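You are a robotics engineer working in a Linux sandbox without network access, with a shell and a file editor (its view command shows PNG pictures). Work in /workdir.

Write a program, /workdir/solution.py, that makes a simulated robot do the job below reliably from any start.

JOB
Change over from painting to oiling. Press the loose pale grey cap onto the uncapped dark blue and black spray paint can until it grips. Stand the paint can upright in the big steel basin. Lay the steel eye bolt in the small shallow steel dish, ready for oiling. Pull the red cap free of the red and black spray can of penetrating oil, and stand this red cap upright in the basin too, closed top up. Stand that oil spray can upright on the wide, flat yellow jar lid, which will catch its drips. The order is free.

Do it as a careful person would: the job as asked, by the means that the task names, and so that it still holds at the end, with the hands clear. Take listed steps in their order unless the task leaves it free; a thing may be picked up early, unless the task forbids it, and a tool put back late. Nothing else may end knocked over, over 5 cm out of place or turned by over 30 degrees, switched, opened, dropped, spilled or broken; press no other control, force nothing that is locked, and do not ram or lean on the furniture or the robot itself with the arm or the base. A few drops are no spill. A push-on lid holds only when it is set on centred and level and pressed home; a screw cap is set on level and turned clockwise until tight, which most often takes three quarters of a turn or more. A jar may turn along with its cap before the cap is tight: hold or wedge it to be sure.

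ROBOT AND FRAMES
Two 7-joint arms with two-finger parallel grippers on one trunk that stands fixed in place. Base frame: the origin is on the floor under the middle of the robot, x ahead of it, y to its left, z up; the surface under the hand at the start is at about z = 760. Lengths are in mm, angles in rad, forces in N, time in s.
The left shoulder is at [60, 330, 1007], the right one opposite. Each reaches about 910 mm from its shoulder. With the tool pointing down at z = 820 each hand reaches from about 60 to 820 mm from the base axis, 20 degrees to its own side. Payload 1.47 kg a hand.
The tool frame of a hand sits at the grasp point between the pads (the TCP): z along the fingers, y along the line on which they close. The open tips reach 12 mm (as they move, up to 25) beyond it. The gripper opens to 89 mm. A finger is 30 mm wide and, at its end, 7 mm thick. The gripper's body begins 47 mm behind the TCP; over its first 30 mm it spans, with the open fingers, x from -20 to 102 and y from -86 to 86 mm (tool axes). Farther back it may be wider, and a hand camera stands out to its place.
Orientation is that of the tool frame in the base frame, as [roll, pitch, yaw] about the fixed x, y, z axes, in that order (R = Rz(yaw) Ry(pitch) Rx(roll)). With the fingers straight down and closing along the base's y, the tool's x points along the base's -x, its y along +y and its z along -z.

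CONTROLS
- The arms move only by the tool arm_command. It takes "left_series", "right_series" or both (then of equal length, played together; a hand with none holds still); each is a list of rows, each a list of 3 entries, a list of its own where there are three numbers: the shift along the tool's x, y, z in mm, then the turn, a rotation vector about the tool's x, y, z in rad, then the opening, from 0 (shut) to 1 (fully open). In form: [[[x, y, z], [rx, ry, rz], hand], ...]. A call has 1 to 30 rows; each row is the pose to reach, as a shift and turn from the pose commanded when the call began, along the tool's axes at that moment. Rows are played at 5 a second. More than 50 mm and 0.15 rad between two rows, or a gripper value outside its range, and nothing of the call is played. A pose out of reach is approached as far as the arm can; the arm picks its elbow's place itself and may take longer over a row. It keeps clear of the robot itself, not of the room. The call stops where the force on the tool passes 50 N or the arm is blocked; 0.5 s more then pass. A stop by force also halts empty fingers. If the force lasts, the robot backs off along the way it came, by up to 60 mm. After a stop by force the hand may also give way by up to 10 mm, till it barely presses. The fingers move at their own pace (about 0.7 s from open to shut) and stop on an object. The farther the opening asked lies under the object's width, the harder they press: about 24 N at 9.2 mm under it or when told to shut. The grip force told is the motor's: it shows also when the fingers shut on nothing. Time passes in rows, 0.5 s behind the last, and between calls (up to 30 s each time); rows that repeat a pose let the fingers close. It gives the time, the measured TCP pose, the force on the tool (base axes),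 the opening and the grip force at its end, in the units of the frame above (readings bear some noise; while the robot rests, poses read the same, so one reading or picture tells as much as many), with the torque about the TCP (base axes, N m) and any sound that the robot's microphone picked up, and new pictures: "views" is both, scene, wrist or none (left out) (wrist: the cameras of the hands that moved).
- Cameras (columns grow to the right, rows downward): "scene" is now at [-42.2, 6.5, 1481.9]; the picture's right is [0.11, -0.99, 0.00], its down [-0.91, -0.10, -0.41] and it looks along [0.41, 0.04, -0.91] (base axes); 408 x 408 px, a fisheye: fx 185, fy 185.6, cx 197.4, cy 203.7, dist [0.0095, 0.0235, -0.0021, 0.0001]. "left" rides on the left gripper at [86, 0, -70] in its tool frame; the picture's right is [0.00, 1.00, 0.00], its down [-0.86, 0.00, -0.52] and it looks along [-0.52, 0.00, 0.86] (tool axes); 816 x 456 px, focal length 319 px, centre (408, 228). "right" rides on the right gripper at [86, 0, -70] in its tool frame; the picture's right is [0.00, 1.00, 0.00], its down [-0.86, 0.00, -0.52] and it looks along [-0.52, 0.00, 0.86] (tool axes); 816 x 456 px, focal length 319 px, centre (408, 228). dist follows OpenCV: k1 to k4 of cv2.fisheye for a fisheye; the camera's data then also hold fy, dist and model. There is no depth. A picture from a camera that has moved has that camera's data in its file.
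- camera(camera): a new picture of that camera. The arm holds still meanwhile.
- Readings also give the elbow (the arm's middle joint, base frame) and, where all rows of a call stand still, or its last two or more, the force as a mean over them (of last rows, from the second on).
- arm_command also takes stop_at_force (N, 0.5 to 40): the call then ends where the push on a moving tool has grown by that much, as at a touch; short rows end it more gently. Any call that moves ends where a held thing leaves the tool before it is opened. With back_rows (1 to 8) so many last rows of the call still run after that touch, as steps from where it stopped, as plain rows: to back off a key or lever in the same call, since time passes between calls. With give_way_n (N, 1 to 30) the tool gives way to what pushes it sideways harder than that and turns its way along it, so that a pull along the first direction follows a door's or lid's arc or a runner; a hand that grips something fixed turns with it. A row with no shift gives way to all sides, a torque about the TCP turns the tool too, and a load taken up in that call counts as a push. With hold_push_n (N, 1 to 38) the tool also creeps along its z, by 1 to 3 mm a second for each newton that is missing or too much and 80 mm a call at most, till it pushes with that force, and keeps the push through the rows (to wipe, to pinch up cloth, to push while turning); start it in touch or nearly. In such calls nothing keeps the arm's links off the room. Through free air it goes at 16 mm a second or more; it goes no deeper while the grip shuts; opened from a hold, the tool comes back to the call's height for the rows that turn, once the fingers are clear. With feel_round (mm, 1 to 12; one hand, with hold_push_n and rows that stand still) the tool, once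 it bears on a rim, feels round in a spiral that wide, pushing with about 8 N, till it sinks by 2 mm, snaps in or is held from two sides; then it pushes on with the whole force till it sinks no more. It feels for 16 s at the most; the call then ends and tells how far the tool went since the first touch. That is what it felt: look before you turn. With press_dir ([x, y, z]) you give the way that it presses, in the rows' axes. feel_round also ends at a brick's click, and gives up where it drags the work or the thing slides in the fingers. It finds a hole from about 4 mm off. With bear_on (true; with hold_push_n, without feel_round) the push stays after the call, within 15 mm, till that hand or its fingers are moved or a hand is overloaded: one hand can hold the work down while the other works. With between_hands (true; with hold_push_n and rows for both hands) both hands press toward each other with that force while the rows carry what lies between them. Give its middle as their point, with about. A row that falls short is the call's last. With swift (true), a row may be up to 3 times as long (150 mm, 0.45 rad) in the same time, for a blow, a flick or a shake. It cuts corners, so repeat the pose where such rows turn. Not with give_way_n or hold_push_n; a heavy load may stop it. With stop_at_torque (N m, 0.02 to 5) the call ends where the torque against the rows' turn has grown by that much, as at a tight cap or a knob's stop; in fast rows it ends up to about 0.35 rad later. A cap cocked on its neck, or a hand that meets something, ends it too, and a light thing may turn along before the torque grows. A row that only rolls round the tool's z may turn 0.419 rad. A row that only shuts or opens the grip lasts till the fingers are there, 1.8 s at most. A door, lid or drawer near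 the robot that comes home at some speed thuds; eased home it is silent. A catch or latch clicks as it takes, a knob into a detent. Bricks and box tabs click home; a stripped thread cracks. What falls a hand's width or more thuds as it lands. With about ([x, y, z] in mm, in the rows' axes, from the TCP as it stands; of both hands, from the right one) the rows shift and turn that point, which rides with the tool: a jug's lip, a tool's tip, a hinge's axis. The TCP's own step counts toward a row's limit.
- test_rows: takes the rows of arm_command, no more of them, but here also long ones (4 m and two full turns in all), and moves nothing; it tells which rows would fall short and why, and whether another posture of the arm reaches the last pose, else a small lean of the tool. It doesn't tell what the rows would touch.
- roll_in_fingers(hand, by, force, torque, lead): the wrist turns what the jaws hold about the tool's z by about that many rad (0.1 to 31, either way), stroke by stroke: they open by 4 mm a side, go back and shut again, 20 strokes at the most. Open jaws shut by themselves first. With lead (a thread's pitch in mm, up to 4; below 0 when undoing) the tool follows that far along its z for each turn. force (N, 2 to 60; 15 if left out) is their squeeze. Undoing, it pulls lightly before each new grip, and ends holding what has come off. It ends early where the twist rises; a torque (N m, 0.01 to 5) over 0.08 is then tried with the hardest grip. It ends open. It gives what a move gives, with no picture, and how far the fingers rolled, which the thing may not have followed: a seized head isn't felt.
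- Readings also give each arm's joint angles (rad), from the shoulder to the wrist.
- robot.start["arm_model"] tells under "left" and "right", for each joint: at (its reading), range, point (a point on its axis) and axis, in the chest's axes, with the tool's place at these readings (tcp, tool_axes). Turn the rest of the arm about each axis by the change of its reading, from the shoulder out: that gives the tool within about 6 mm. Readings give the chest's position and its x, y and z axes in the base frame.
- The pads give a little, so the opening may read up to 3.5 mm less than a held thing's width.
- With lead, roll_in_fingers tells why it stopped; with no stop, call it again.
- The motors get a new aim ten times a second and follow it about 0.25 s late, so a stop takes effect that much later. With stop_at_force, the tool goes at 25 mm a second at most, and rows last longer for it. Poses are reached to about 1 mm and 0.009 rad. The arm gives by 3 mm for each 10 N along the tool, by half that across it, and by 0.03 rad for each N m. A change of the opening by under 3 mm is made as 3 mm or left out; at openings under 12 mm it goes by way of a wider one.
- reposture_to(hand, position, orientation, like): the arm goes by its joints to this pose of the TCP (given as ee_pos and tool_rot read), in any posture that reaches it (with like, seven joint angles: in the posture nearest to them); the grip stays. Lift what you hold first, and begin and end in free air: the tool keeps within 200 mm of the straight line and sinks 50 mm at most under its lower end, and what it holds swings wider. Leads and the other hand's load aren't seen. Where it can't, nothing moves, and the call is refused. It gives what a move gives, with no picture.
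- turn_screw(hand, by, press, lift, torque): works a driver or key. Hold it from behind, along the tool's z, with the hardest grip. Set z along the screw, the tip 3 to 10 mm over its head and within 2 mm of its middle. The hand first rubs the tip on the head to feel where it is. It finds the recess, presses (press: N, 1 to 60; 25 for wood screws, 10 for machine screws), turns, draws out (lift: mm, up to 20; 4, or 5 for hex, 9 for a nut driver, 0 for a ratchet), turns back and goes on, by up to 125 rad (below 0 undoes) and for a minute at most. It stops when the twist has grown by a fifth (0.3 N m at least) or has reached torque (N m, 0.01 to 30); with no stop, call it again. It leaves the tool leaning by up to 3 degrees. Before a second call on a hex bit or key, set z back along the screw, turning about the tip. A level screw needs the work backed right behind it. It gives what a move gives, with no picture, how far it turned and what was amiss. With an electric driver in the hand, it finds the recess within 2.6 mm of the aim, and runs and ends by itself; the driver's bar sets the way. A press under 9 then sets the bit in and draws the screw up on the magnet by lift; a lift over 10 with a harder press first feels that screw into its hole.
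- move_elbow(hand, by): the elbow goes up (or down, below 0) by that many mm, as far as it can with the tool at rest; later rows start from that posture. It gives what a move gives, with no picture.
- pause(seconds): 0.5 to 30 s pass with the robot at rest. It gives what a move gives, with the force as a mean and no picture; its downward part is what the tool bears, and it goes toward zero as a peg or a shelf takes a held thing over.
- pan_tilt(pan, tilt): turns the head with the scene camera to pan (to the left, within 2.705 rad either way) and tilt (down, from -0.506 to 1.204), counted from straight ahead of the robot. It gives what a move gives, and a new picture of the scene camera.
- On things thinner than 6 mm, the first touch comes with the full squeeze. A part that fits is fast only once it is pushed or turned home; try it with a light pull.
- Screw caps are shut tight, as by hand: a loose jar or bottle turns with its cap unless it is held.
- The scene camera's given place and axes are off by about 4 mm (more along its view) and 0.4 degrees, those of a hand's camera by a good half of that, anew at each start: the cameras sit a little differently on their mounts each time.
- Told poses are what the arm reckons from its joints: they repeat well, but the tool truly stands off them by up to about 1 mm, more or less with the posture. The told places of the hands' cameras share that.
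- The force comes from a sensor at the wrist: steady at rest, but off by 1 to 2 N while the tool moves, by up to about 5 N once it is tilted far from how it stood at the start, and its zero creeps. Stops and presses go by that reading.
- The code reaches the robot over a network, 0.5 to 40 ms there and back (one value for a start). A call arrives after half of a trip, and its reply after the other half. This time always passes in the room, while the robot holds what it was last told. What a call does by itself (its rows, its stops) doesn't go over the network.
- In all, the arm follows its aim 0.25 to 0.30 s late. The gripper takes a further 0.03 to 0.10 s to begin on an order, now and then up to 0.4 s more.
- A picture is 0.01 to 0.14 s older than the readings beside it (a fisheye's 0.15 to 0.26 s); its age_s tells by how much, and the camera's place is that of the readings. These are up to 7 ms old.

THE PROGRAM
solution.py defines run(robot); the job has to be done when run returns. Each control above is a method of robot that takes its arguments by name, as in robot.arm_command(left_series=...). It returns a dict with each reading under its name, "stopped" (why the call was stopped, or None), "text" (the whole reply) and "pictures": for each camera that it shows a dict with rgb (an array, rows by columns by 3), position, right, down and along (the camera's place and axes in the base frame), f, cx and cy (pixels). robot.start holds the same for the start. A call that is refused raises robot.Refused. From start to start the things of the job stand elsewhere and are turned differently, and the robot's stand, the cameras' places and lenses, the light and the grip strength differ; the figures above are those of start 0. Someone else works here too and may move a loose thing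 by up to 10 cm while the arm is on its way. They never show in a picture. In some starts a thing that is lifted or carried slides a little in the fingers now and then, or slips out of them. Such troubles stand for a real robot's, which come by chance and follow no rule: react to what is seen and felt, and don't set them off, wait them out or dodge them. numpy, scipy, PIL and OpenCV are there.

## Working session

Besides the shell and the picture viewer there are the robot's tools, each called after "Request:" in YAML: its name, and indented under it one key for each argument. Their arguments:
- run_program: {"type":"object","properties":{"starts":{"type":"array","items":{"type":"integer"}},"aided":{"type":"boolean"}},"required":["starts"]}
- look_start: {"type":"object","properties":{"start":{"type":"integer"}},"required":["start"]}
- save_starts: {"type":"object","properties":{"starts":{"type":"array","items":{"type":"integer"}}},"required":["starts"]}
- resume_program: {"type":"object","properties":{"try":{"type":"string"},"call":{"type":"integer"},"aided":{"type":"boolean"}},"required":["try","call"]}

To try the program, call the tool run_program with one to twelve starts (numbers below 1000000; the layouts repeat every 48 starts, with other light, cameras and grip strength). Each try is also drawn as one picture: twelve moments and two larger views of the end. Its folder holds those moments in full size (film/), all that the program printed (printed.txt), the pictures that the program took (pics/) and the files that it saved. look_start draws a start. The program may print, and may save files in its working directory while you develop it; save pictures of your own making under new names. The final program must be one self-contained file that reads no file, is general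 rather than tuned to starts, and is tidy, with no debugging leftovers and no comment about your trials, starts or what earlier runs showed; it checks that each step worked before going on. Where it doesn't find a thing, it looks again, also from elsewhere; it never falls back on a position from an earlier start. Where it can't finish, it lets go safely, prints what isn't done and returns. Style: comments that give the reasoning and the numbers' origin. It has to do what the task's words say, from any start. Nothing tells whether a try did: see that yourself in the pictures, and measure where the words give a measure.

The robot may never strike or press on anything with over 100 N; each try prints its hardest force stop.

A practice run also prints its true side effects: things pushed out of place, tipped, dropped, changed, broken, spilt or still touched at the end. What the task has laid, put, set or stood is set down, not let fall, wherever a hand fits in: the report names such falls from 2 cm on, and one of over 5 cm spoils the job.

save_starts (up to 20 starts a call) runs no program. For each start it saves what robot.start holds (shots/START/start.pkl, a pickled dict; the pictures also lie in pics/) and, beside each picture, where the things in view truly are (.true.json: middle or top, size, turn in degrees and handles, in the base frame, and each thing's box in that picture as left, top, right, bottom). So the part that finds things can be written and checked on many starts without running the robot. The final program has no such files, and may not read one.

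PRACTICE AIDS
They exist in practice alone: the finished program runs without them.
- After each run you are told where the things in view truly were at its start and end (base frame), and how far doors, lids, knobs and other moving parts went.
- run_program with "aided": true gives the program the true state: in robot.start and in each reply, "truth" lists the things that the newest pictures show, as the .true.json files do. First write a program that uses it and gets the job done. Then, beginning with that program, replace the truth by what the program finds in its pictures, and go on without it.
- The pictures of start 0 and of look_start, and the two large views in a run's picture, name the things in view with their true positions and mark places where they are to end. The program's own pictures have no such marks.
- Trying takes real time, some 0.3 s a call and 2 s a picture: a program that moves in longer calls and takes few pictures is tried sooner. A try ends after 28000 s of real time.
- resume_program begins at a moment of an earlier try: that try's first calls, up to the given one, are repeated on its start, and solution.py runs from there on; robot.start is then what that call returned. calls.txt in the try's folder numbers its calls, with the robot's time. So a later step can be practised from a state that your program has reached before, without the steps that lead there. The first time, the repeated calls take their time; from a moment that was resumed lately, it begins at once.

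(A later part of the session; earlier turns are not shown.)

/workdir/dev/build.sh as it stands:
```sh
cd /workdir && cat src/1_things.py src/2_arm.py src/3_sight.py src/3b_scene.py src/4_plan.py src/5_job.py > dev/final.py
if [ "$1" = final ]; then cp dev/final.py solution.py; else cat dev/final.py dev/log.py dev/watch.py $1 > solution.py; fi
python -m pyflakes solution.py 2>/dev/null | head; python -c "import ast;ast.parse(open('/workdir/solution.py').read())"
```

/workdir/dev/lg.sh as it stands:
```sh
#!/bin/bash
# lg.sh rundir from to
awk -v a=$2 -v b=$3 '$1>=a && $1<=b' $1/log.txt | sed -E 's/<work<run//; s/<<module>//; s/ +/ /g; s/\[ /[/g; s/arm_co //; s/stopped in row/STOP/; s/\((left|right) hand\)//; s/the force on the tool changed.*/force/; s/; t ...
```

```bash
cd /workdir; bash dev/lg.sh runs/070_start2020 20 41 150
```

```text
20 t271.1 r camera 0 look<_wlook<look<approach<grip [806.1 79.5 938.2] [-0. 50. 30.] F [-0.9 -1.3 -0.8] gap 88.9 0.0 - E1113 
20 V007 cpu0.2 yello=0.60/0.7 oil c=0.35/0.3 paint=0.37/1.0 | ERR 
21 t272.6 r 1 set_opening<grip<take<transfer [805.8 80.1 938.6] [-0. 50. 30.] F [-1.4 -1.4 -0.7] gap 64.7 27.5 - E1113 
22 t274.3 r 2 move<take<transfer<stand_in_basin [807. 80.5 959.6] [-0. 50. 30.] F [-0.7 -1.4 -4.8] gap 64.7 27.8 capped paint can E1118 
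23 t283.0 r 14 carry<bring<set_down<transfer [637.4 -10.1 958.9] [-0. 50. 24.] F [-0.8 -1.4 -4.9] gap 64.7 27.9 capped paint can E1262 
24 t283.0 r camera 0 look<_wlook<bring<set_down<transfer [637.4 -10.1 958.9] [-0. 50. 24.] F [-0.8 -1.4 -4.9] gap 64.7 27.9 capped paint can E1262 
24 V008 cpu0.2 yello=0.65/0.8 oil c=0.55/0.6 eye b=0.39/0.7 | ERR 
25 t294.6 r 18 carry<bring<set_down<transfer [525.7 -147.9 1042.5] [-0. 50. 19.] F [-0.6 -1.3 -4.7] gap 64.7 27.5 capped paint can E1302 
26 t294.6 r camera 0 look<_wlook<bring<set_down<transfer [525.7 -147.9 1042.5] [-0. 50. 19.] F [-0.6 -1.3 -4.7] gap 64.7 27.5 capped paint can E1302 
26 V009 cpu0.2 basin=0.68/0.3 yello=0.68/0.8 oil c=0.44/1.0 red c=0.57/0.2 eye b=0.57/1.0 | ERR 
27 t300.2 r 11 carry<bring<set_down<transfer [530.9 -256.8 1041.4] [-0. 50. 15.] F [-0.7 -1. -4.5] gap 64.7 27.8 capped paint can E1289 
28 t300.2 r camera 0 look<_wlook<bring<set_down<transfer [530.9 -256.8 1041.4] [-0. 50. 15.] F [-0.7 -1. -4.5] gap 64.7 27.8 capped paint can E1289 
28 V010 cpu0.1 yello=0.67/0.8 oil c=0.46/0.3 eye b=0.60/1.0 | ERR 
29 t303.1 r 9 carry<bring<set_down<transfer [492.4 -267.1 1041.4] [-0. 50. 15.] F [-0.6 -1.3 -4.4] gap 64.7 27.3 capped paint can E1279 
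30 t303.1 r camera 0 look<_wlook<bring<set_down<transfer [492.4 -267.1 1041.4] [-0. 50. 15.] F [-0.6 -1.3 -4.4] gap 64.7 27.3 capped paint can E1279 
30 V011 cpu0.2 basin=0.67/0.3 yello=0.66/0.8 oil c=0.44/0.3 eye b=0.59/1.0 | ERR 
31 t305.4 r 6 carry<bring<set_down<transfer [488.9 -300.1 1041.8] [-0. 50. 15.] F [-0.6 -1.3 -4.6] gap 64.7 27.6 capped paint can E1264 
32 t305.4 r camera 0 look<_wlook<bring<set_down<transfer [488.9 -300.1 1041.8] [-0. 50. 15.] F [-0.6 -1.3 -4.6] gap 64.7 27.6 capped paint can E1264 
32 V012 cpu0.2 basin=0.65/0.4 yello=0.68/0.8 oil c=0.45/0.3 eye b=0.60/0.8 | ERR 
33 t307.0 r 3 move<lower<set_down<transfer [527.4 -290.2 1042.4] [-0. 50. 15.] F [-0.7 -1.3 -4.7] gap 64.7 28.0 capped paint can E1275 
34 t311.1 r 18 feel<lower<set_down<transfer [528.4 -290. 954. ] [-0. 50. 15.] F [-0.5 -1.4 -4.2] gap 64.7 27.6 capped paint can E1303 
35 t313.2 r 11 feel<lower<set_down<transfer [527.7 -290.7 942.5] [-0. 50. 15.] F [-0.7 -1.5 -4. ] gap 64.7 27.5 capped paint can E1303 STOP 8 : force
36 t313.2 r camera 0 look<_wlook<set_down<transfer<stand_in_basin [527.7 -290.7 942.5] [-0. 50. 15.] F [-0.7 -1.5 -4. ] gap 64.7 27.5 capped paint can
36 V013 cpu0.1 basin=0.43/0.5 red c=0.52/0.2 | ERR 
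37 t314.4 r 1 set_opening<release<let_go<set_down [527.8 -290.7 942.7] [-0. 50. 15.] F [-0.7 -1.3 -0.4] gap 80.0 0.0 - E1303 
38 t315.6 r 3 move<release<let_go<set_down [456.9 -309.4 1003.2] [-0. 50. 15.] F [-0.8 -1.3 -0.6] gap 79.6 0.1 - E1268 
39 t315.6 r camera 0 look<_wlook<look<let_go<set_down [456.9 -309.4 1003.2] [-0. 50. 15.] F [-0.8 -1.3 -0.6] gap 79.6 0.1 - E1268 
39 V014 cpu0.3 basin=0.56/0.9 yello=0.63/0.7 paint=0.46/1.0 eye b=0.14/0.5 | ERR 
39 ## Next: lay the eye bolt in the dish
40 t317.9 r 5 move<park<travel<approach [456.3 -309.1 1140. ] [-0. 30. 15.] F [-0.4 -0.8 -0.3] gap 88.9 0.1 - E1268 
41 t321.4 r repost 0 reposture<park<travel<approach<grip [419.9 -519.9 1140.5] [0. 30. -0.] F [-0.2 -0.8 -0.2] gap 88.9 0.0 - E1281 
```

```bash
cd /workdir; sh dev/build.sh final; python dev/unused.py; awk 'length>120' solution.py; cp solution.py dev/final_v8.py; cp -r src src_v8; diff dev/final_v7.py solution.py; grep -n -E 'open\(|pickle|imwrite|import os|truth' solution.py
```

```text
1500c1500
<         With short, the hand stops that far before the goal, where its load does not hide it.
---
>         With short, or if the load turns out to hide the target, the hand stops somewhat before the goal.
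1508,1510c1508,1512
<             if apart(arm.pose, stop) < 15 and abs(arm.pose[3:] - stop[3:]).max() < 0.15 \
<                     and (target is None or target in self.scene.seen):
<                 return end
---
>             if apart(arm.pose, stop) < 15 and abs(arm.pose[3:] - stop[3:]).max() < 0.15:
>                 if target is None or target in self.scene.seen:
>                     return end
>                 short = max(short, 40)  # from no farther back than this the way on is sure to be clear
>                 continue
```

Request:
run_program:
  starts: [2025,2026,2027,2028,2029,2030,2031,2032,2033,2034,2035,2036]

```text
start 2025: the program ran to its end; ended at 240 s after 151 calls; force stops 0; side effects: none; picture: runs/071_start2025/film.png
truly, at the start (base frame, mm): spray can middle [623.0, -112.0, 849.0], turned -2.0 degrees; steel basin middle [570.0, -330.0, 797.0], turned -90.0 degrees; eye bolt middle [587.0, 11.0, 764.0], turned 122.0 degrees; steel parts dish middle [500.0, 195.0, 781.0], turned 166.0 degrees; penetrating oil can middle [737.0, 5.0, 841.0], turned 178.0 degrees; lid middle [737.0, 5.0, 913.0], turned 178.0 degrees; yellow jar lid middle [680.0, 250.0, 768.0], turned -90.0 degrees; lid middle [500.0, -100.0, 786.0], turned -90.0 degrees
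truly, at the end (base frame, mm): spray can middle [528.0, -321.0, 853.0], turned -15.0 degrees; steel basin middle [570.0, -330.0, 797.0], turned -90.0 degrees; eye bolt middle [501.0, 196.0, 778.0], turned 165.0 degrees; steel parts dish middle [500.0, 195.0, 781.0], turned 166.0 degrees; penetrating oil can middle [681.0, 250.0, 857.0], turned -166.0 degrees; lid middle [606.0, -341.0, 787.0], turned 88.0 degrees; yellow jar lid middle [680.0, 250.0, 768.0], turned -90.0 degrees; lid middle [528.0, -321.0, 937.0], turned -104.0 degrees; parts case latch middle [607.0, 716.0, 810.0], turned to -0.0 degrees (shut 0.0, open 90.0)
truly, parts that move: parts case latch turns from 0 (shut) to 90 (open) degrees: -0 at the start, -0 to -0 on the way, -0 at the end; top middle drawer unit drawer slides from 0 (shut) to 455 (open) mm: 0 at the start, 0 to 0 on the way, 0 at the end; green motor shaft turns from 0 (shut) to 360 (open) degrees: -0 at the start, -0 to -0 on the way, -0 at the end; blue pliers handle turns from 0 (shut) to 32 (open) degrees: 0 at the start, 0 to 0 on the way, 0 at the end; red pliers handle turns from 0 (shut) to 32 (open) degrees: -0 at the start, -0 to -0 on the way, -0 at the end; second middle drawer unit drawer slides from 0 (shut) to 455 (open) mm: 0 at the start, 0 to 0 on the way, 0 at the end; third middle drawer unit drawer slides from 0 (shut) to 455 (open) mm: 0 at the start, 0 to 0 on the way, 0 at the end
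Next: pull the red cap off the oil can
Next: stand the oil can on the yellow lid
Next: set the grey cap on the paint can
Next: stand the paint can in the basin
Next: lay the eye bolt in the dish
The job is done.

start 2026: the program ran to its end; ended at 268 s after 175 calls; force stops 0; side effects: none; picture: runs/071_start2026/film.png
truly, at the start (base frame, mm): spray can middle [682.0, -40.0, 849.0], turned 82.0 degrees; steel basin middle [570.0, -280.0, 797.0], turned -90.0 degrees; eye bolt middle [413.0, 339.0, 764.0], turned 79.0 degrees; steel parts dish middle [573.0, 466.0, 781.0], turned -171.0 degrees; penetrating oil can middle [700.0, 114.0, 841.0], turned -99.0 degrees; lid middle [700.0, 114.0, 913.0], turned -99.0 degrees; yellow jar lid middle [680.0, 300.0, 768.0], turned -90.0 degrees; lid middle [500.0, -50.0, 786.0], turned -90.0 degrees
truly, at the end (base frame, mm): spray can middle [535.0, -261.0, 853.0], turned 65.0 degrees; steel basin middle [570.0, -280.0, 797.0], turned -90.0 degrees; eye bolt middle [573.0, 467.0, 778.0], turned 15.0 degrees; steel parts dish middle [573.0, 466.0, 781.0], turned -171.0 degrees; penetrating oil can middle [680.0, 301.0, 857.0], turned -84.0 degrees; lid middle [607.0, -282.0, 787.0], turned -154.0 degrees; yellow jar lid middle [680.0, 300.0, 768.0], turned -90.0 degrees; lid middle [535.0, -261.0, 937.0], turned -108.0 degrees
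truly, parts that move: top middle drawer unit drawer slides from 0 (shut) to 455 (open) mm: 0 at the start, 0 to 0 on the way, 0 at the end; green motor shaft turns from 0 (shut) to 360 (open) degrees: -0 at the start, -0 to -0 on the way, -0 at the end; second middle drawer unit drawer slides from 0 (shut) to 455 (open) mm: 0 at the start, 0 to 0 on the way, 0 at the end; blue pliers handle turns from 0 (shut) to 32 (open) degrees: 0 at the start, 0 to 0 on the way, 0 at the end; red pliers handle turns from 0 (shut) to 32 (open) degrees: -0 at the start, -0 to -0 on the way, -0 at the end; third middle drawer unit drawer slides from 0 (shut) to 455 (open) mm: 0 at the start, 0 to 0 on the way, 0 at the end; parts case latch turns from 0 (shut) to 90 (open) degrees: -0 at the start, -0 to -0 on the way, -0 at the end; top left drawer unit drawer slides from 0 (shut) to 455 (open) mm: 0 at the start, 0 to 0 on the way, 0 at the end
Next: pull the red cap off the oil can
Next: stand the oil can on the yellow lid
Next: set the grey cap on the paint can
Next: stand the paint can in the basin
Next: lay the eye bolt in the dish
  the eye bolt slipped from the fingers
Next: lay the eye bolt in the dish
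The job is done.

start 2027: the program ran to its end; ended at 287 s after 188 calls; force stops 0; side effects: none; picture: runs/071_start2027/film.png
truly, at the start (base frame, mm): spray can middle [766.0, -59.0, 849.0], turned 96.0 degrees; steel basin middle [620.0, -230.0, 797.0], turned -90.0 degrees; eye bolt middle [590.0, 253.0, 764.0], turned 21.0 degrees; steel parts dish middle [500.0, 583.0, 781.0], turned -99.0 degrees; penetrating oil can middle [732.0, 103.0, 841.0], turned 15.0 degrees; lid middle [732.0, 103.0, 913.0], turned 15.0 degrees; yellow jar lid middle [730.0, 350.0, 768.0], turned -90.0 degrees; lid middle [550.0, 0.0, 786.0], turned -90.0 degrees
truly, at the end (base frame, mm): spray can middle [659.0, -218.0, 853.0], turned 97.0 degrees; steel basin middle [620.0, -230.0, 797.0], turned -90.0 degrees; eye bolt middle [502.0, 586.0, 778.0], turned 30.0 degrees; steel parts dish middle [500.0, 583.0, 781.0], turned -99.0 degrees; penetrating oil can middle [730.0, 351.0, 857.0], turned 35.0 degrees; lid middle [582.0, -238.0, 787.0], turned -11.0 degrees; yellow jar lid middle [730.0, 350.0, 768.0], turned -90.0 degrees; lid middle [659.0, -218.0, 937.0], turned -91.0 degrees
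truly, parts that move: top middle drawer unit drawer slides from 0 (shut) to 455 (open) mm: 0 at the start, 0 to 0 on the way, 0 at the end; blue pliers handle turns from 0 (shut) to 32 (open) degrees: 0 at the start, 0 to 0 on the way, 0 at the end; second middle drawer unit drawer slides from 0 (shut) to 455 (open) mm: 0 at the start, 0 to 0 on the way, 0 at the end; third middle drawer unit drawer slides from 0 (shut) to 455 (open) mm: 0 at the start, 0 to 0 on the way, 0 at the end; red pliers handle turns from 0 (shut) to 32 (open) degrees: -0 at the start, -0 to -0 on the way, -0 at the end; parts case latch turns from 0 (shut) to 90 (open) degrees: -0 at the start, -0 to -0 on the way, -0 at the end; top left drawer unit drawer slides from 0 (shut) to 455 (open) mm: 0 at the start, 0 to 0 on the way, 0 at the end; parts case lid turns from 0 (shut) to 115 (open) degrees: -0 at the start, -0 to -0 on the way, -0 at the end
Next: pull the red cap off the oil can
  the red cap came off by itself
Next: stand the red cap in the basin
Next: stand the oil can on the yellow lid
Next: set the grey cap on the paint can
Next: stand the paint can in the basin
Next: lay the eye bolt in the dish
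  the fingers missed the eye bolt
Next: lay the eye bolt in the dish
The job is done.

start 2028: the program ran to its end; ended at 345 s after 226 calls; force stops 0; side effects: none; picture: runs/071_start2028/film.png
truly, at the start (base frame, mm): spray can middle [665.0, -9.0, 849.0], turned -15.0 degrees; steel basin middle [520.0, -280.0, 797.0], turned -90.0 degrees; eye bolt middle [512.0, 62.0, 764.0], turned 46.0 degrees; steel parts dish middle [412.0, 333.0, 781.0], turned -61.0 degrees; penetrating oil can middle [635.0, 109.0, 841.0], turned -171.0 degrees; lid middle [635.0, 109.0, 913.0], turned -171.0 degrees; yellow jar lid middle [630.0, 300.0, 768.0], turned -90.0 degrees; lid middle [450.0, -50.0, 786.0], turned -90.0 degrees
truly, at the end (base frame, mm): spray can middle [479.0, -279.0, 853.0], turned -32.0 degrees; steel basin middle [520.0, -280.0, 797.0], turned -90.0 degrees; eye bolt middle [412.0, 334.0, 778.0], turned 1.0 degrees; steel parts dish middle [412.0, 333.0, 781.0], turned -61.0 degrees; penetrating oil can middle [632.0, 301.0, 857.0], turned -156.0 degrees; lid middle [556.0, -282.0, 787.0], turned 94.0 degrees; yellow jar lid middle [630.0, 300.0, 768.0], turned -90.0 degrees; lid middle [479.0, -279.0, 937.0], turned -124.0 degrees; parts case latch middle [557.0, 766.0, 810.0], turned to -0.0 degrees (shut 0.0, open 90.0)
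truly, parts that move: parts case latch turns from 0 (shut) to 90 (open) degrees: -0 at the start, -0 to -0 on the way, -0 at the end; top middle drawer unit drawer slides from 0 (shut) to 455 (open) mm: 0 at the start, 0 to 0 on the way, 0 at the end; green motor shaft turns from 0 (shut) to 360 (open) degrees: -0 at the start, -0 to -0 on the way, -0 at the end; second middle drawer unit drawer slides from 0 (shut) to 455 (open) mm: 0 at the start, 0 to 0 on the way, 0 at the end; blue pliers handle turns from 0 (shut) to 32 (open) degrees: 0 at the start, 0 to 0 on the way, 0 at the end; red pliers handle turns from 0 (shut) to 32 (open) degrees: -0 at the start, -0 to -0 on the way, -0 at the end; third middle drawer unit drawer slides from 0 (shut) to 455 (open) mm: 0 at the start, 0 to 0 on the way, 0 at the end
Next: pull the red cap off the oil can
Next: stand the oil can on the yellow lid
Next: set the grey cap on the paint can
  the grey cap slipped from the fingers
Next: set the grey cap on the paint can
Next: stand the paint can in the basin
Next: lay the eye bolt in the dish
  the eye bolt slipped from the fingers
Next: lay the eye bolt in the dish
  the eye bolt slipped from the fingers
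Next: lay the eye bolt in the dish
The job is done.

start 2029: the program ran to its end; ended at 239 s after 152 calls; force stops 0; side effects: none; picture: runs/071_start2029/film.png
truly, at the start (base frame, mm): spray can middle [676.0, 27.0, 849.0], turned 92.0 degrees; steel basin middle [570.0, -280.0, 797.0], turned -90.0 degrees; eye bolt middle [424.0, 220.0, 764.0], turned -55.0 degrees; steel parts dish middle [523.0, 379.0, 781.0], turned 89.0 degrees; penetrating oil can middle [704.0, 120.0, 841.0], turned -131.0 degrees; lid middle [704.0, 120.0, 913.0], turned -131.0 degrees; yellow jar lid middle [680.0, 300.0, 768.0], turned -90.0 degrees; lid middle [500.0, -50.0, 786.0], turned -90.0 degrees
truly, at the end (base frame, mm): spray can middle [531.0, -266.0, 853.0], turned 74.0 degrees; steel basin middle [570.0, -280.0, 797.0], turned -90.0 degrees; eye bolt middle [525.0, 378.0, 778.0], turned 0.0 degrees; steel parts dish middle [523.0, 379.0, 781.0], turned 89.0 degrees; penetrating oil can middle [681.0, 299.0, 857.0], turned -55.0 degrees; lid middle [608.0, -270.0, 787.0], turned 180.0 degrees; yellow jar lid middle [680.0, 300.0, 768.0], turned -90.0 degrees; lid middle [531.0, -266.0, 937.0], turned -109.0 degrees
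truly, parts that move: top middle drawer unit drawer slides from 0 (shut) to 455 (open) mm: 0 at the start, 0 to 0 on the way, 0 at the end; green motor shaft turns from 0 (shut) to 360 (open) degrees: -0 at the start, -0 to -0 on the way, -0 at the end; second middle drawer unit drawer slides from 0 (shut) to 455 (open) mm: 0 at the start, 0 to 0 on the way, 0 at the end; blue pliers handle turns from 0 (shut) to 32 (open) degrees: 0 at the start, 0 to 0 on the way, 0 at the end; red pliers handle turns from 0 (shut) to 32 (open) degrees: -0 at the start, -0 to -0 on the way, -0 at the end; third middle drawer unit drawer slides from 0 (shut) to 455 (open) mm: 0 at the start, 0 to 0 on the way, 0 at the end; parts case latch turns from 0 (shut) to 90 (open) degrees: -0 at the start, -0 to -0 on the way, -0 at the end; top left drawer unit drawer slides from 0 (shut) to 455 (open) mm: 0 at the start, 0 to 0 on the way, 0 at the end
Next: pull the red cap off the oil can
Next: stand the oil can on the yellow lid
Next: set the grey cap on the paint can
Next: stand the paint can in the basin
Next: lay the eye bolt in the dish
The job is done.

start 2030: the program ran to its end; ended at 247 s after 156 calls; force stops 0; side effects: none; picture: runs/071_start2030/film.png
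truly, at the start (base frame, mm): spray can middle [515.0, -14.0, 849.0], turned 100.0 degrees; steel basin middle [570.0, -330.0, 797.0], turned -90.0 degrees; eye bolt middle [430.0, 150.0, 764.0], turned 5.0 degrees; steel parts dish middle [521.0, 488.0, 781.0], turned 46.0 degrees; penetrating oil can middle [694.0, 8.0, 841.0], turned 41.0 degrees; lid middle [694.0, 8.0, 913.0], turned 41.0 degrees; yellow jar lid middle [680.0, 250.0, 768.0], turned -90.0 degrees; lid middle [500.0, -100.0, 786.0], turned -90.0 degrees
truly, at the end (base frame, mm): spray can middle [529.0, -320.0, 853.0], turned 69.0 degrees; steel basin middle [570.0, -330.0, 797.0], turned -90.0 degrees; eye bolt middle [524.0, 489.0, 778.0], turned 15.0 degrees; steel parts dish middle [521.0, 488.0, 781.0], turned 46.0 degrees; penetrating oil can middle [682.0, 250.0, 857.0], turned 56.0 degrees; lid middle [607.0, -341.0, 787.0], turned -59.0 degrees; yellow jar lid middle [680.0, 250.0, 768.0], turned -90.0 degrees; lid middle [529.0, -320.0, 937.0], turned -122.0 degrees; parts case latch middle [607.0, 716.0, 810.0], turned to -0.0 degrees (shut 0.0, open 90.0)
truly, parts that move: parts case latch turns from 0 (shut) to 90 (open) degrees: -0 at the start, -0 to -0 on the way, -0 at the end; top middle drawer unit drawer slides from 0 (shut) to 455 (open) mm: 0 at the start, 0 to 0 on the way, 0 at the end; green motor shaft turns from 0 (shut) to 360 (open) degrees: -0 at the start, -0 to -0 on the way, -0 at the end; second middle drawer unit drawer slides from 0 (shut) to 455 (open) mm: 0 at the start, 0 to 0 on the way, 0 at the end; blue pliers handle turns from 0 (shut) to 32 (open) degrees: 0 at the start, 0 to 0 on the way, 0 at the end; red pliers handle turns from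 0 (shut) to 32 (open) degrees: -0 at the start, -0 to -0 on the way, -0 at the end; third middle drawer unit drawer slides from 0 (shut) to 455 (open) mm: 0 at the start, 0 to 0 on the way, 0 at the end; top left drawer unit drawer slides from 0 (shut) to 455 (open) mm: 0 at the start, 0 to 0 on the way, 0 at the end
Next: pull the red cap off the oil can
Next: stand the oil can on the yellow lid
Next: set the grey cap on the paint can
Next: stand the paint can in the basin
Next: lay the eye bolt in the dish
The job is done.

start 2031: the program ran to its end; ended at 260 s after 170 calls; force stops 0; side effects: none; picture: runs/071_start2031/film.png
truly, at the start (base frame, mm): spray can middle [741.0, -81.0, 849.0], turned -176.0 degrees; steel basin middle [620.0, -280.0, 797.0], turned -90.0 degrees; eye bolt middle [505.0, 150.0, 764.0], turned 165.0 degrees; steel parts dish middle [635.0, 514.0, 781.0], turned 108.0 degrees; penetrating oil can middle [723.0, 47.0, 841.0], turned 51.0 degrees; lid middle [723.0, 47.0, 913.0], turned 51.0 degrees; yellow jar lid middle [730.0, 300.0, 768.0], turned -90.0 degrees; grease tin middle [610.0, -980.0, 776.0], turned -90.0 degrees
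truly, at the end (base frame, mm): spray can middle [585.0, -260.0, 853.0], turned -176.0 degrees; steel basin middle [620.0, -280.0, 797.0], turned -90.0 degrees; eye bolt middle [636.0, 513.0, 778.0], turned -165.0 degrees; steel parts dish middle [635.0, 514.0, 781.0], turned 108.0 degrees; penetrating oil can middle [733.0, 300.0, 857.0], turned 79.0 degrees; lid middle [660.0, -281.0, 787.0], turned -23.0 degrees; yellow jar lid middle [730.0, 300.0, 768.0], turned -90.0 degrees; lid middle [585.0, -260.0, 937.0], turned -93.0 degrees
truly, parts that move: top middle drawer unit drawer slides from 0 (shut) to 455 (open) mm: 0 at the start, 0 to 0 on the way, 0 at the end; second middle drawer unit drawer slides from 0 (shut) to 455 (open) mm: 0 at the start, 0 to 0 on the way, 0 at the end; blue pliers handle turns from 0 (shut) to 32 (open) degrees: 0 at the start, 0 to 0 on the way, 0 at the end; red pliers handle turns from 0 (shut) to 32 (open) degrees: -0 at the start, -0 to -0 on the way, -0 at the end; third middle drawer unit drawer slides from 0 (shut) to 455 (open) mm: 0 at the start, 0 to 0 on the way, 0 at the end; parts case latch turns from 0 (shut) to 90 (open) degrees: -0 at the start, -0 to -0 on the way, -0 at the end; top left drawer unit drawer slides from 0 (shut) to 455 (open) mm: 0 at the start, 0 to 0 on the way, 0 at the end; parts case lid turns from 0 (shut) to 115 (open) degrees: -0 at the start, -0 to -0 on the way, -0 at the end
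Next: pull the red cap off the oil can
Next: stand the oil can on the yellow lid
  the oil can slipped from the fingers
Next: stand the oil can on the yellow lid
Next: set the grey cap on the paint can
Next: stand the paint can in the basin
Next: lay the eye bolt in the dish
The job is done.

start 2032: the program ran to its end; ended at 233 s after 153 calls; force stops 0; side effects: none; picture: runs/071_start2032/film.png
truly, at the start (base frame, mm): spray can middle [733.0, -88.0, 849.0], turned -95.0 degrees; steel basin middle [570.0, -280.0, 797.0], turned -90.0 degrees; eye bolt middle [457.0, 160.0, 764.0], turned 135.0 degrees; steel parts dish middle [484.0, 319.0, 781.0], turned -12.0 degrees; penetrating oil can middle [686.0, 31.0, 841.0], turned -68.0 degrees; lid middle [686.0, 31.0, 913.0], turned -68.0 degrees; yellow jar lid middle [680.0, 300.0, 768.0], turned -90.0 degrees; lid middle [500.0, -50.0, 786.0], turned -90.0 degrees
truly, at the end (base frame, mm): spray can middle [535.0, -272.0, 853.0], turned -93.0 degrees; steel basin middle [570.0, -280.0, 797.0], turned -90.0 degrees; eye bolt middle [485.0, 318.0, 778.0], turned -180.0 degrees; steel parts dish middle [484.0, 319.0, 781.0], turned -12.0 degrees; penetrating oil can middle [681.0, 298.0, 857.0], turned -47.0 degrees; lid middle [610.0, -269.0, 787.0], turned -137.0 degrees; yellow jar lid middle [680.0, 300.0, 768.0], turned -90.0 degrees; lid middle [535.0, -272.0, 937.0], turned -89.0 degrees
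truly, parts that move: top middle drawer unit drawer slides from 0 (shut) to 455 (open) mm: 0 at the start, 0 to 0 on the way, 0 at the end; green motor shaft turns from 0 (shut) to 360 (open) degrees: -0 at the start, -0 to -0 on the way, -0 at the end; second middle drawer unit drawer slides from 0 (shut) to 455 (open) mm: 0 at the start, 0 to 0 on the way, 0 at the end; blue pliers handle turns from 0 (shut) to 32 (open) degrees: 0 at the start, 0 to 0 on the way, 0 at the end; red pliers handle turns from 0 (shut) to 32 (open) degrees: -0 at the start, -0 to -0 on the way, -0 at the end; third middle drawer unit drawer slides from 0 (shut) to 455 (open) mm: 0 at the start, 0 to 0 on the way, 0 at the end
Next: pull the red cap off the oil can
Next: stand the oil can on the yellow lid
Next: set the grey cap on the paint can
Next: stand the paint can in the basin
Next: lay the eye bolt in the dish
The job is done.

start 2033: the program ran to its end; ended at 237 s after 158 calls; force stops 0; side effects: none; picture: runs/071_start2033/film.png
truly, at the start (base frame, mm): spray can middle [652.0, -151.0, 849.0], turned 24.0 degrees; steel basin middle [570.0, -330.0, 797.0], turned -90.0 degrees; eye bolt middle [622.0, 105.0, 764.0], turned 81.0 degrees; steel parts dish middle [483.0, 381.0, 781.0], turned 111.0 degrees; penetrating oil can middle [671.0, -5.0, 841.0], turned 68.0 degrees; lid middle [671.0, -5.0, 913.0], turned 68.0 degrees; yellow jar lid middle [680.0, 250.0, 768.0], turned -90.0 degrees; lid middle [500.0, -100.0, 786.0], turned -90.0 degrees
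truly, at the end (base frame, mm): spray can middle [529.0, -333.0, 853.0], turned 8.0 degrees; steel basin middle [570.0, -330.0, 797.0], turned -90.0 degrees; eye bolt middle [485.0, 382.0, 778.0], turned 180.0 degrees; steel parts dish middle [483.0, 381.0, 781.0], turned 111.0 degrees; penetrating oil can middle [679.0, 251.0, 857.0], turned 84.0 degrees; lid middle [606.0, -329.0, 787.0], turned -37.0 degrees; yellow jar lid middle [680.0, 250.0, 768.0], turned -90.0 degrees; lid middle [529.0, -333.0, 937.0], turned -122.0 degrees; parts case latch middle [607.0, 716.0, 810.0], turned to -0.0 degrees (shut 0.0, open 90.0)
truly, parts that move: parts case latch turns from 0 (shut) to 90 (open) degrees: -0 at the start, -0 to -0 on the way, -0 at the end; top middle drawer unit drawer slides from 0 (shut) to 455 (open) mm: 0 at the start, 0 to 0 on the way, 0 at the end; second middle drawer unit drawer slides from 0 (shut) to 455 (open) mm: 0 at the start, 0 to 0 on the way, 0 at the end; green motor shaft turns from 0 (shut) to 360 (open) degrees: -0 at the start, -0 to -0 on the way, -0 at the end; blue pliers handle turns from 0 (shut) to 32 (open) degrees: 0 at the start, 0 to 0 on the way, 0 at the end; red pliers handle turns from 0 (shut) to 32 (open) degrees: -0 at the start, -0 to -0 on the way, -0 at the end; third middle drawer unit drawer slides from 0 (shut) to 455 (open) mm: 0 at the start, 0 to 0 on the way, 0 at the end; top left drawer unit drawer slides from 0 (shut) to 455 (open) mm: 0 at the start, 0 to 0 on the way, 0 at the end
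Next: pull the red cap off the oil can
Next: stand the oil can on the yellow lid
Next: set the grey cap on the paint can
Next: stand the paint can in the basin
Next: lay the eye bolt in the dish
The job is done.

start 2034: the program ran to its end; ended at 317 s after 203 calls; force stops 0; side effects: none; picture: runs/071_start2034/film.png
truly, at the start (base frame, mm): spray can middle [665.0, 55.0, 849.0], turned 109.0 degrees; steel basin middle [620.0, -280.0, 797.0], turned -90.0 degrees; eye bolt middle [563.0, 45.0, 764.0], turned 138.0 degrees; steel parts dish middle [523.0, 504.0, 781.0], turned -148.0 degrees; penetrating oil can middle [846.0, 135.0, 841.0], turned 3.0 degrees; lid middle [846.0, 135.0, 913.0], turned 3.0 degrees; yellow jar lid middle [730.0, 300.0, 768.0], turned -90.0 degrees; lid middle [550.0, -50.0, 786.0], turned -90.0 degrees
truly, at the end (base frame, mm): spray can middle [582.0, -269.0, 853.0], turned 93.0 degrees; steel basin middle [620.0, -280.0, 797.0], turned -90.0 degrees; eye bolt middle [524.0, 504.0, 778.0], turned -165.0 degrees; steel parts dish middle [523.0, 504.0, 781.0], turned -148.0 degrees; penetrating oil can middle [733.0, 300.0, 857.0], turned 17.0 degrees; lid middle [658.0, -271.0, 787.0], turned -58.0 degrees; yellow jar lid middle [730.0, 300.0, 768.0], turned -90.0 degrees; lid middle [582.0, -269.0, 937.0], turned -106.0 degrees
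truly, parts that move: green motor shaft turns from 0 (shut) to 360 (open) degrees: -0 at the start, -0 to -0 on the way, -0 at the end; top middle drawer unit drawer slides from 0 (shut) to 455 (open) mm: 0 at the start, 0 to 0 on the way, 0 at the end; second middle drawer unit drawer slides from 0 (shut) to 455 (open) mm: 0 at the start, 0 to 0 on the way, 0 at the end; blue pliers handle turns from 0 (shut) to 32 (open) degrees: 0 at the start, 0 to 0 on the way, 0 at the end; red pliers handle turns from 0 (shut) to 32 (open) degrees: -0 at the start, -0 to -0 on the way, -0 at the end; third middle drawer unit drawer slides from 0 (shut) to 455 (open) mm: 0 at the start, 0 to 0 on the way, 0 at the end; top left drawer unit drawer slides from 0 (shut) to 455 (open) mm: 0 at the start, 0 to 0 on the way, 0 at the end; parts case lid turns from 0 (shut) to 115 (open) degrees: -0 at the start, -0 to -0 on the way, -0 at the end
Next: pull the red cap off the oil can
Next: pull the red cap off the oil can
Next: stand the oil can on the yellow lid
Next: set the grey cap on the paint can
Next: stand the paint can in the basin
Next: lay the eye bolt in the dish
  the fingers missed the eye bolt
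Next: lay the eye bolt in the dish
The job is done.

start 2035: the program ran to its end; ended at 292 s after 188 calls; force stops 0; side effects: none; picture: runs/071_start2035/film.png
truly, at the start (base frame, mm): spray can middle [633.0, 99.0, 849.0], turned -67.0 degrees; steel basin middle [570.0, -280.0, 797.0], turned -90.0 degrees; eye bolt middle [449.0, 84.0, 764.0], turned 170.0 degrees; steel parts dish middle [454.0, 459.0, 781.0], turned 171.0 degrees; penetrating oil can middle [784.0, 127.0, 841.0], turned 8.0 degrees; lid middle [784.0, 127.0, 913.0], turned 8.0 degrees; yellow jar lid middle [680.0, 300.0, 768.0], turned -90.0 degrees; lid middle [500.0, -50.0, 786.0], turned -90.0 degrees
truly, at the end (base frame, mm): spray can middle [597.0, -250.0, 853.0], turned -80.0 degrees; steel basin middle [570.0, -280.0, 797.0], turned -90.0 degrees; eye bolt middle [455.0, 459.0, 778.0], turned -165.0 degrees; steel parts dish middle [454.0, 459.0, 781.0], turned 171.0 degrees; penetrating oil can middle [681.0, 301.0, 857.0], turned 24.0 degrees; lid middle [534.0, -289.0, 787.0], turned -61.0 degrees; yellow jar lid middle [680.0, 300.0, 768.0], turned -90.0 degrees; lid middle [597.0, -250.0, 937.0], turned -89.0 degrees
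truly, parts that move: green motor shaft turns from 0 (shut) to 360 (open) degrees: -0 at the start, -0 to -0 on the way, -0 at the end; top middle drawer unit drawer slides from 0 (shut) to 455 (open) mm: 0 at the start, 0 to 0 on the way, 0 at the end; second middle drawer unit drawer slides from 0 (shut) to 455 (open) mm: 0 at the start, 0 to 0 on the way, 0 at the end; red pliers handle turns from 0 (shut) to 32 (open) degrees: -0 at the start, -0 to -0 on the way, -0 at the end; third middle drawer unit drawer slides from 0 (shut) to 455 (open) mm: 0 at the start, 0 to 0 on the way, 0 at the end; blue pliers handle turns from 0 (shut) to 32 (open) degrees: 0 at the start, 0 to 0 on the way, 0 at the end; parts case latch turns from 0 (shut) to 90 (open) degrees: -0 at the start, -0 to -0 on the way, -0 at the end; top left drawer unit drawer slides from 0 (shut) to 455 (open) mm: 0 at the start, 0 to 0 on the way, 0 at the end
Next: pull the red cap off the oil can
Next: pull the red cap off the oil can
Next: stand the oil can on the yellow lid
Next: set the grey cap on the paint can
Next: stand the paint can in the basin
Next: lay the eye bolt in the dish
The job is done.

start 2036: the program ran to its end; ended at 485 s after 297 calls; force stops 0; side effects: none; picture: runs/071_start2036/film.png
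truly, at the start (base frame, mm): spray can middle [511.0, 98.0, 849.0], turned -113.0 degrees; steel basin middle [620.0, -230.0, 797.0], turned -90.0 degrees; eye bolt middle [531.0, 236.0, 764.0], turned -97.0 degrees; steel parts dish middle [572.0, 624.0, 781.0], turned -94.0 degrees; penetrating oil can middle [885.0, 163.0, 841.0], turned 22.0 degrees; lid middle [885.0, 163.0, 913.0], turned 22.0 degrees; yellow jar lid middle [730.0, 350.0, 768.0], turned -90.0 degrees; lid middle [550.0, 0.0, 786.0], turned -90.0 degrees
truly, at the end (base frame, mm): spray can middle [654.0, -210.0, 853.0], turned -128.0 degrees; steel basin middle [620.0, -230.0, 797.0], turned -90.0 degrees; eye bolt middle [573.0, 625.0, 778.0], turned -150.0 degrees; steel parts dish middle [572.0, 624.0, 781.0], turned -94.0 degrees; penetrating oil can middle [733.0, 351.0, 857.0], turned 29.0 degrees; lid middle [585.0, -247.0, 787.0], turned -74.0 degrees; yellow jar lid middle [730.0, 350.0, 768.0], turned -90.0 degrees; lid middle [654.0, -210.0, 937.0], turned -124.0 degrees
truly, parts that move: blue pliers handle turns from 0 (shut) to 32 (open) degrees: 0 at the start, 0 to 0 on the way, 0 at the end; red pliers handle turns from 0 (shut) to 32 (open) degrees: -0 at the start, -0 to -0 on the way, -0 at the end; top middle drawer unit drawer slides from 0 (shut) to 455 (open) mm: 0 at the start, 0 to 0 on the way, 0 at the end; green motor shaft turns from 0 (shut) to 360 (open) degrees: -0 at the start, -0 to -0 on the way, -0 at the end; second middle drawer unit drawer slides from 0 (shut) to 455 (open) mm: 0 at the start, 0 to 0 on the way, 0 at the end; third middle drawer unit drawer slides from 0 (shut) to 455 (open) mm: 0 at the start, 0 to 0 on the way, 0 at the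 end; parts case latch turns from 0 (shut) to 90 (open) degrees: -0 at the start, -0 to -0 on the way, -0 at the end; top left drawer unit drawer slides from 0 (shut) to 455 (open) mm: 0 at the start, 0 to 0 on the way, 0 at the end
Next: pull the red cap off the oil can
Next: pull the red cap off the oil can
  the red cap slipped from the fingers
Next: stand the red cap up again
  no hand can do that with the red cap
Next: stand the oil can on the yellow lid
Next: set the grey cap on the paint can
Next: lay the eye bolt in the dish
Next: stand the red cap up again
  no hand can do that with the red cap
Next: stand the red cap up again
Next: stand the red cap in the basin
Next: stand the paint can in the basin
The job is done.
```

View /workdir/runs/071_start2036/film.png

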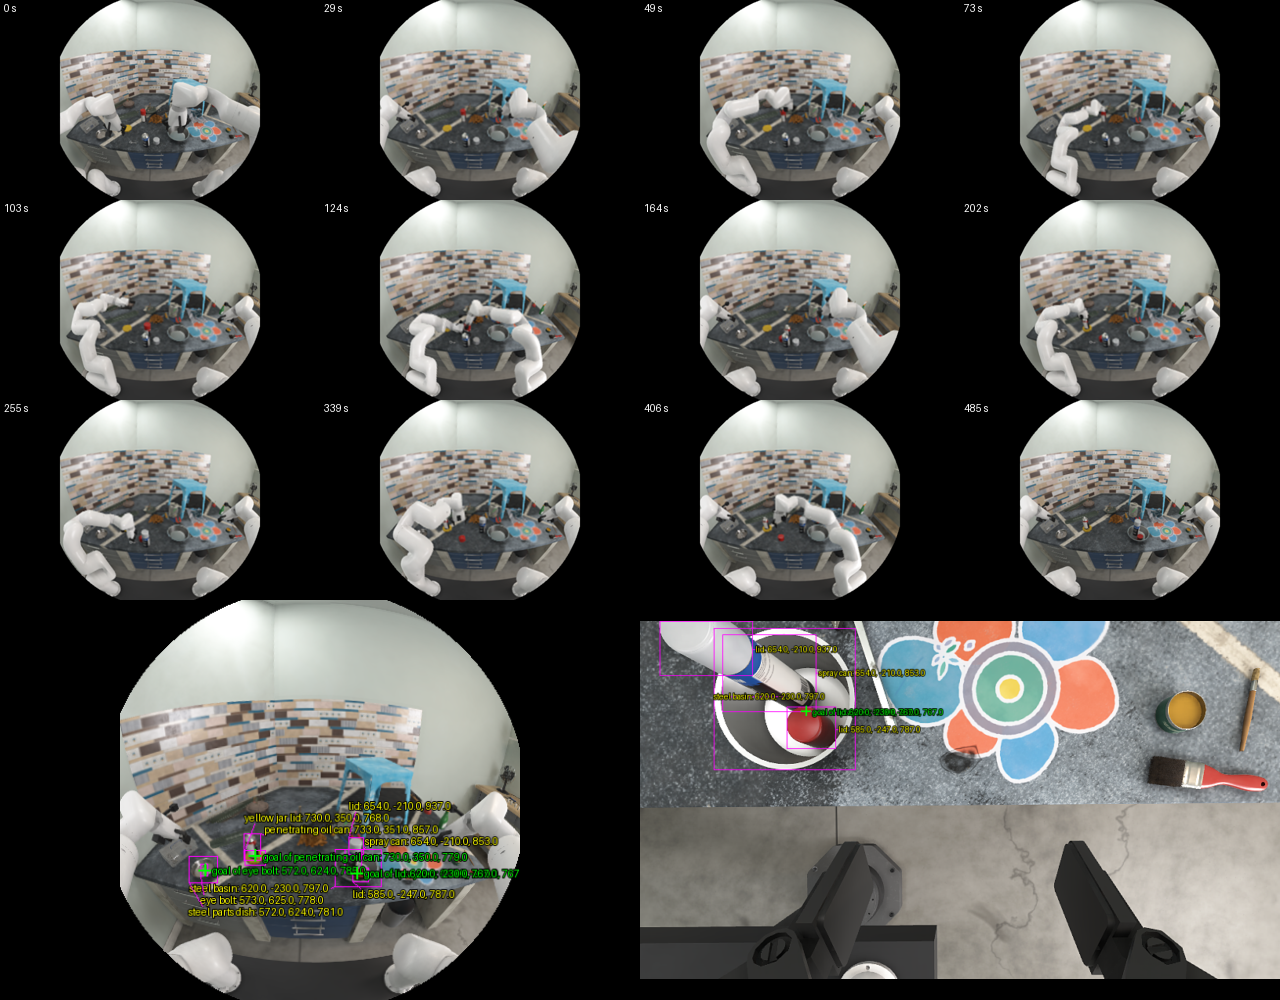

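```bash
cd /workdir; python - <<'E'
import cv2,numpy as np
ims=[]
for s in range(2025,2037):
    im=cv2.imread(f'runs/071_start{s}/film.png')[620:820,640:960].copy(); cv2.putText(im,str(s),(250,195),0,0.6,(0,255,255),2); ims.append(im)
cv2.imwrite('dev/m.png',np.vstack([np.hstack(ims[i:i+4]) for i in (0,4,8)]))
E
cmp solution.py dev/final_v8.py && echo same
```

```text
same
```

View /workdir/dev/m.png

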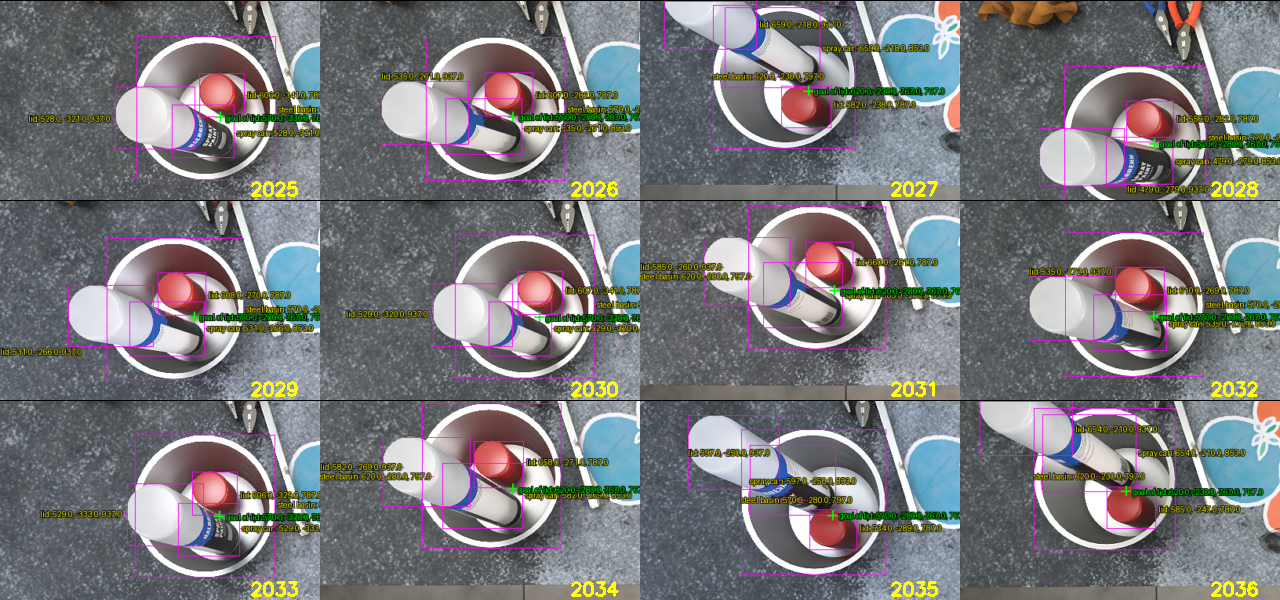

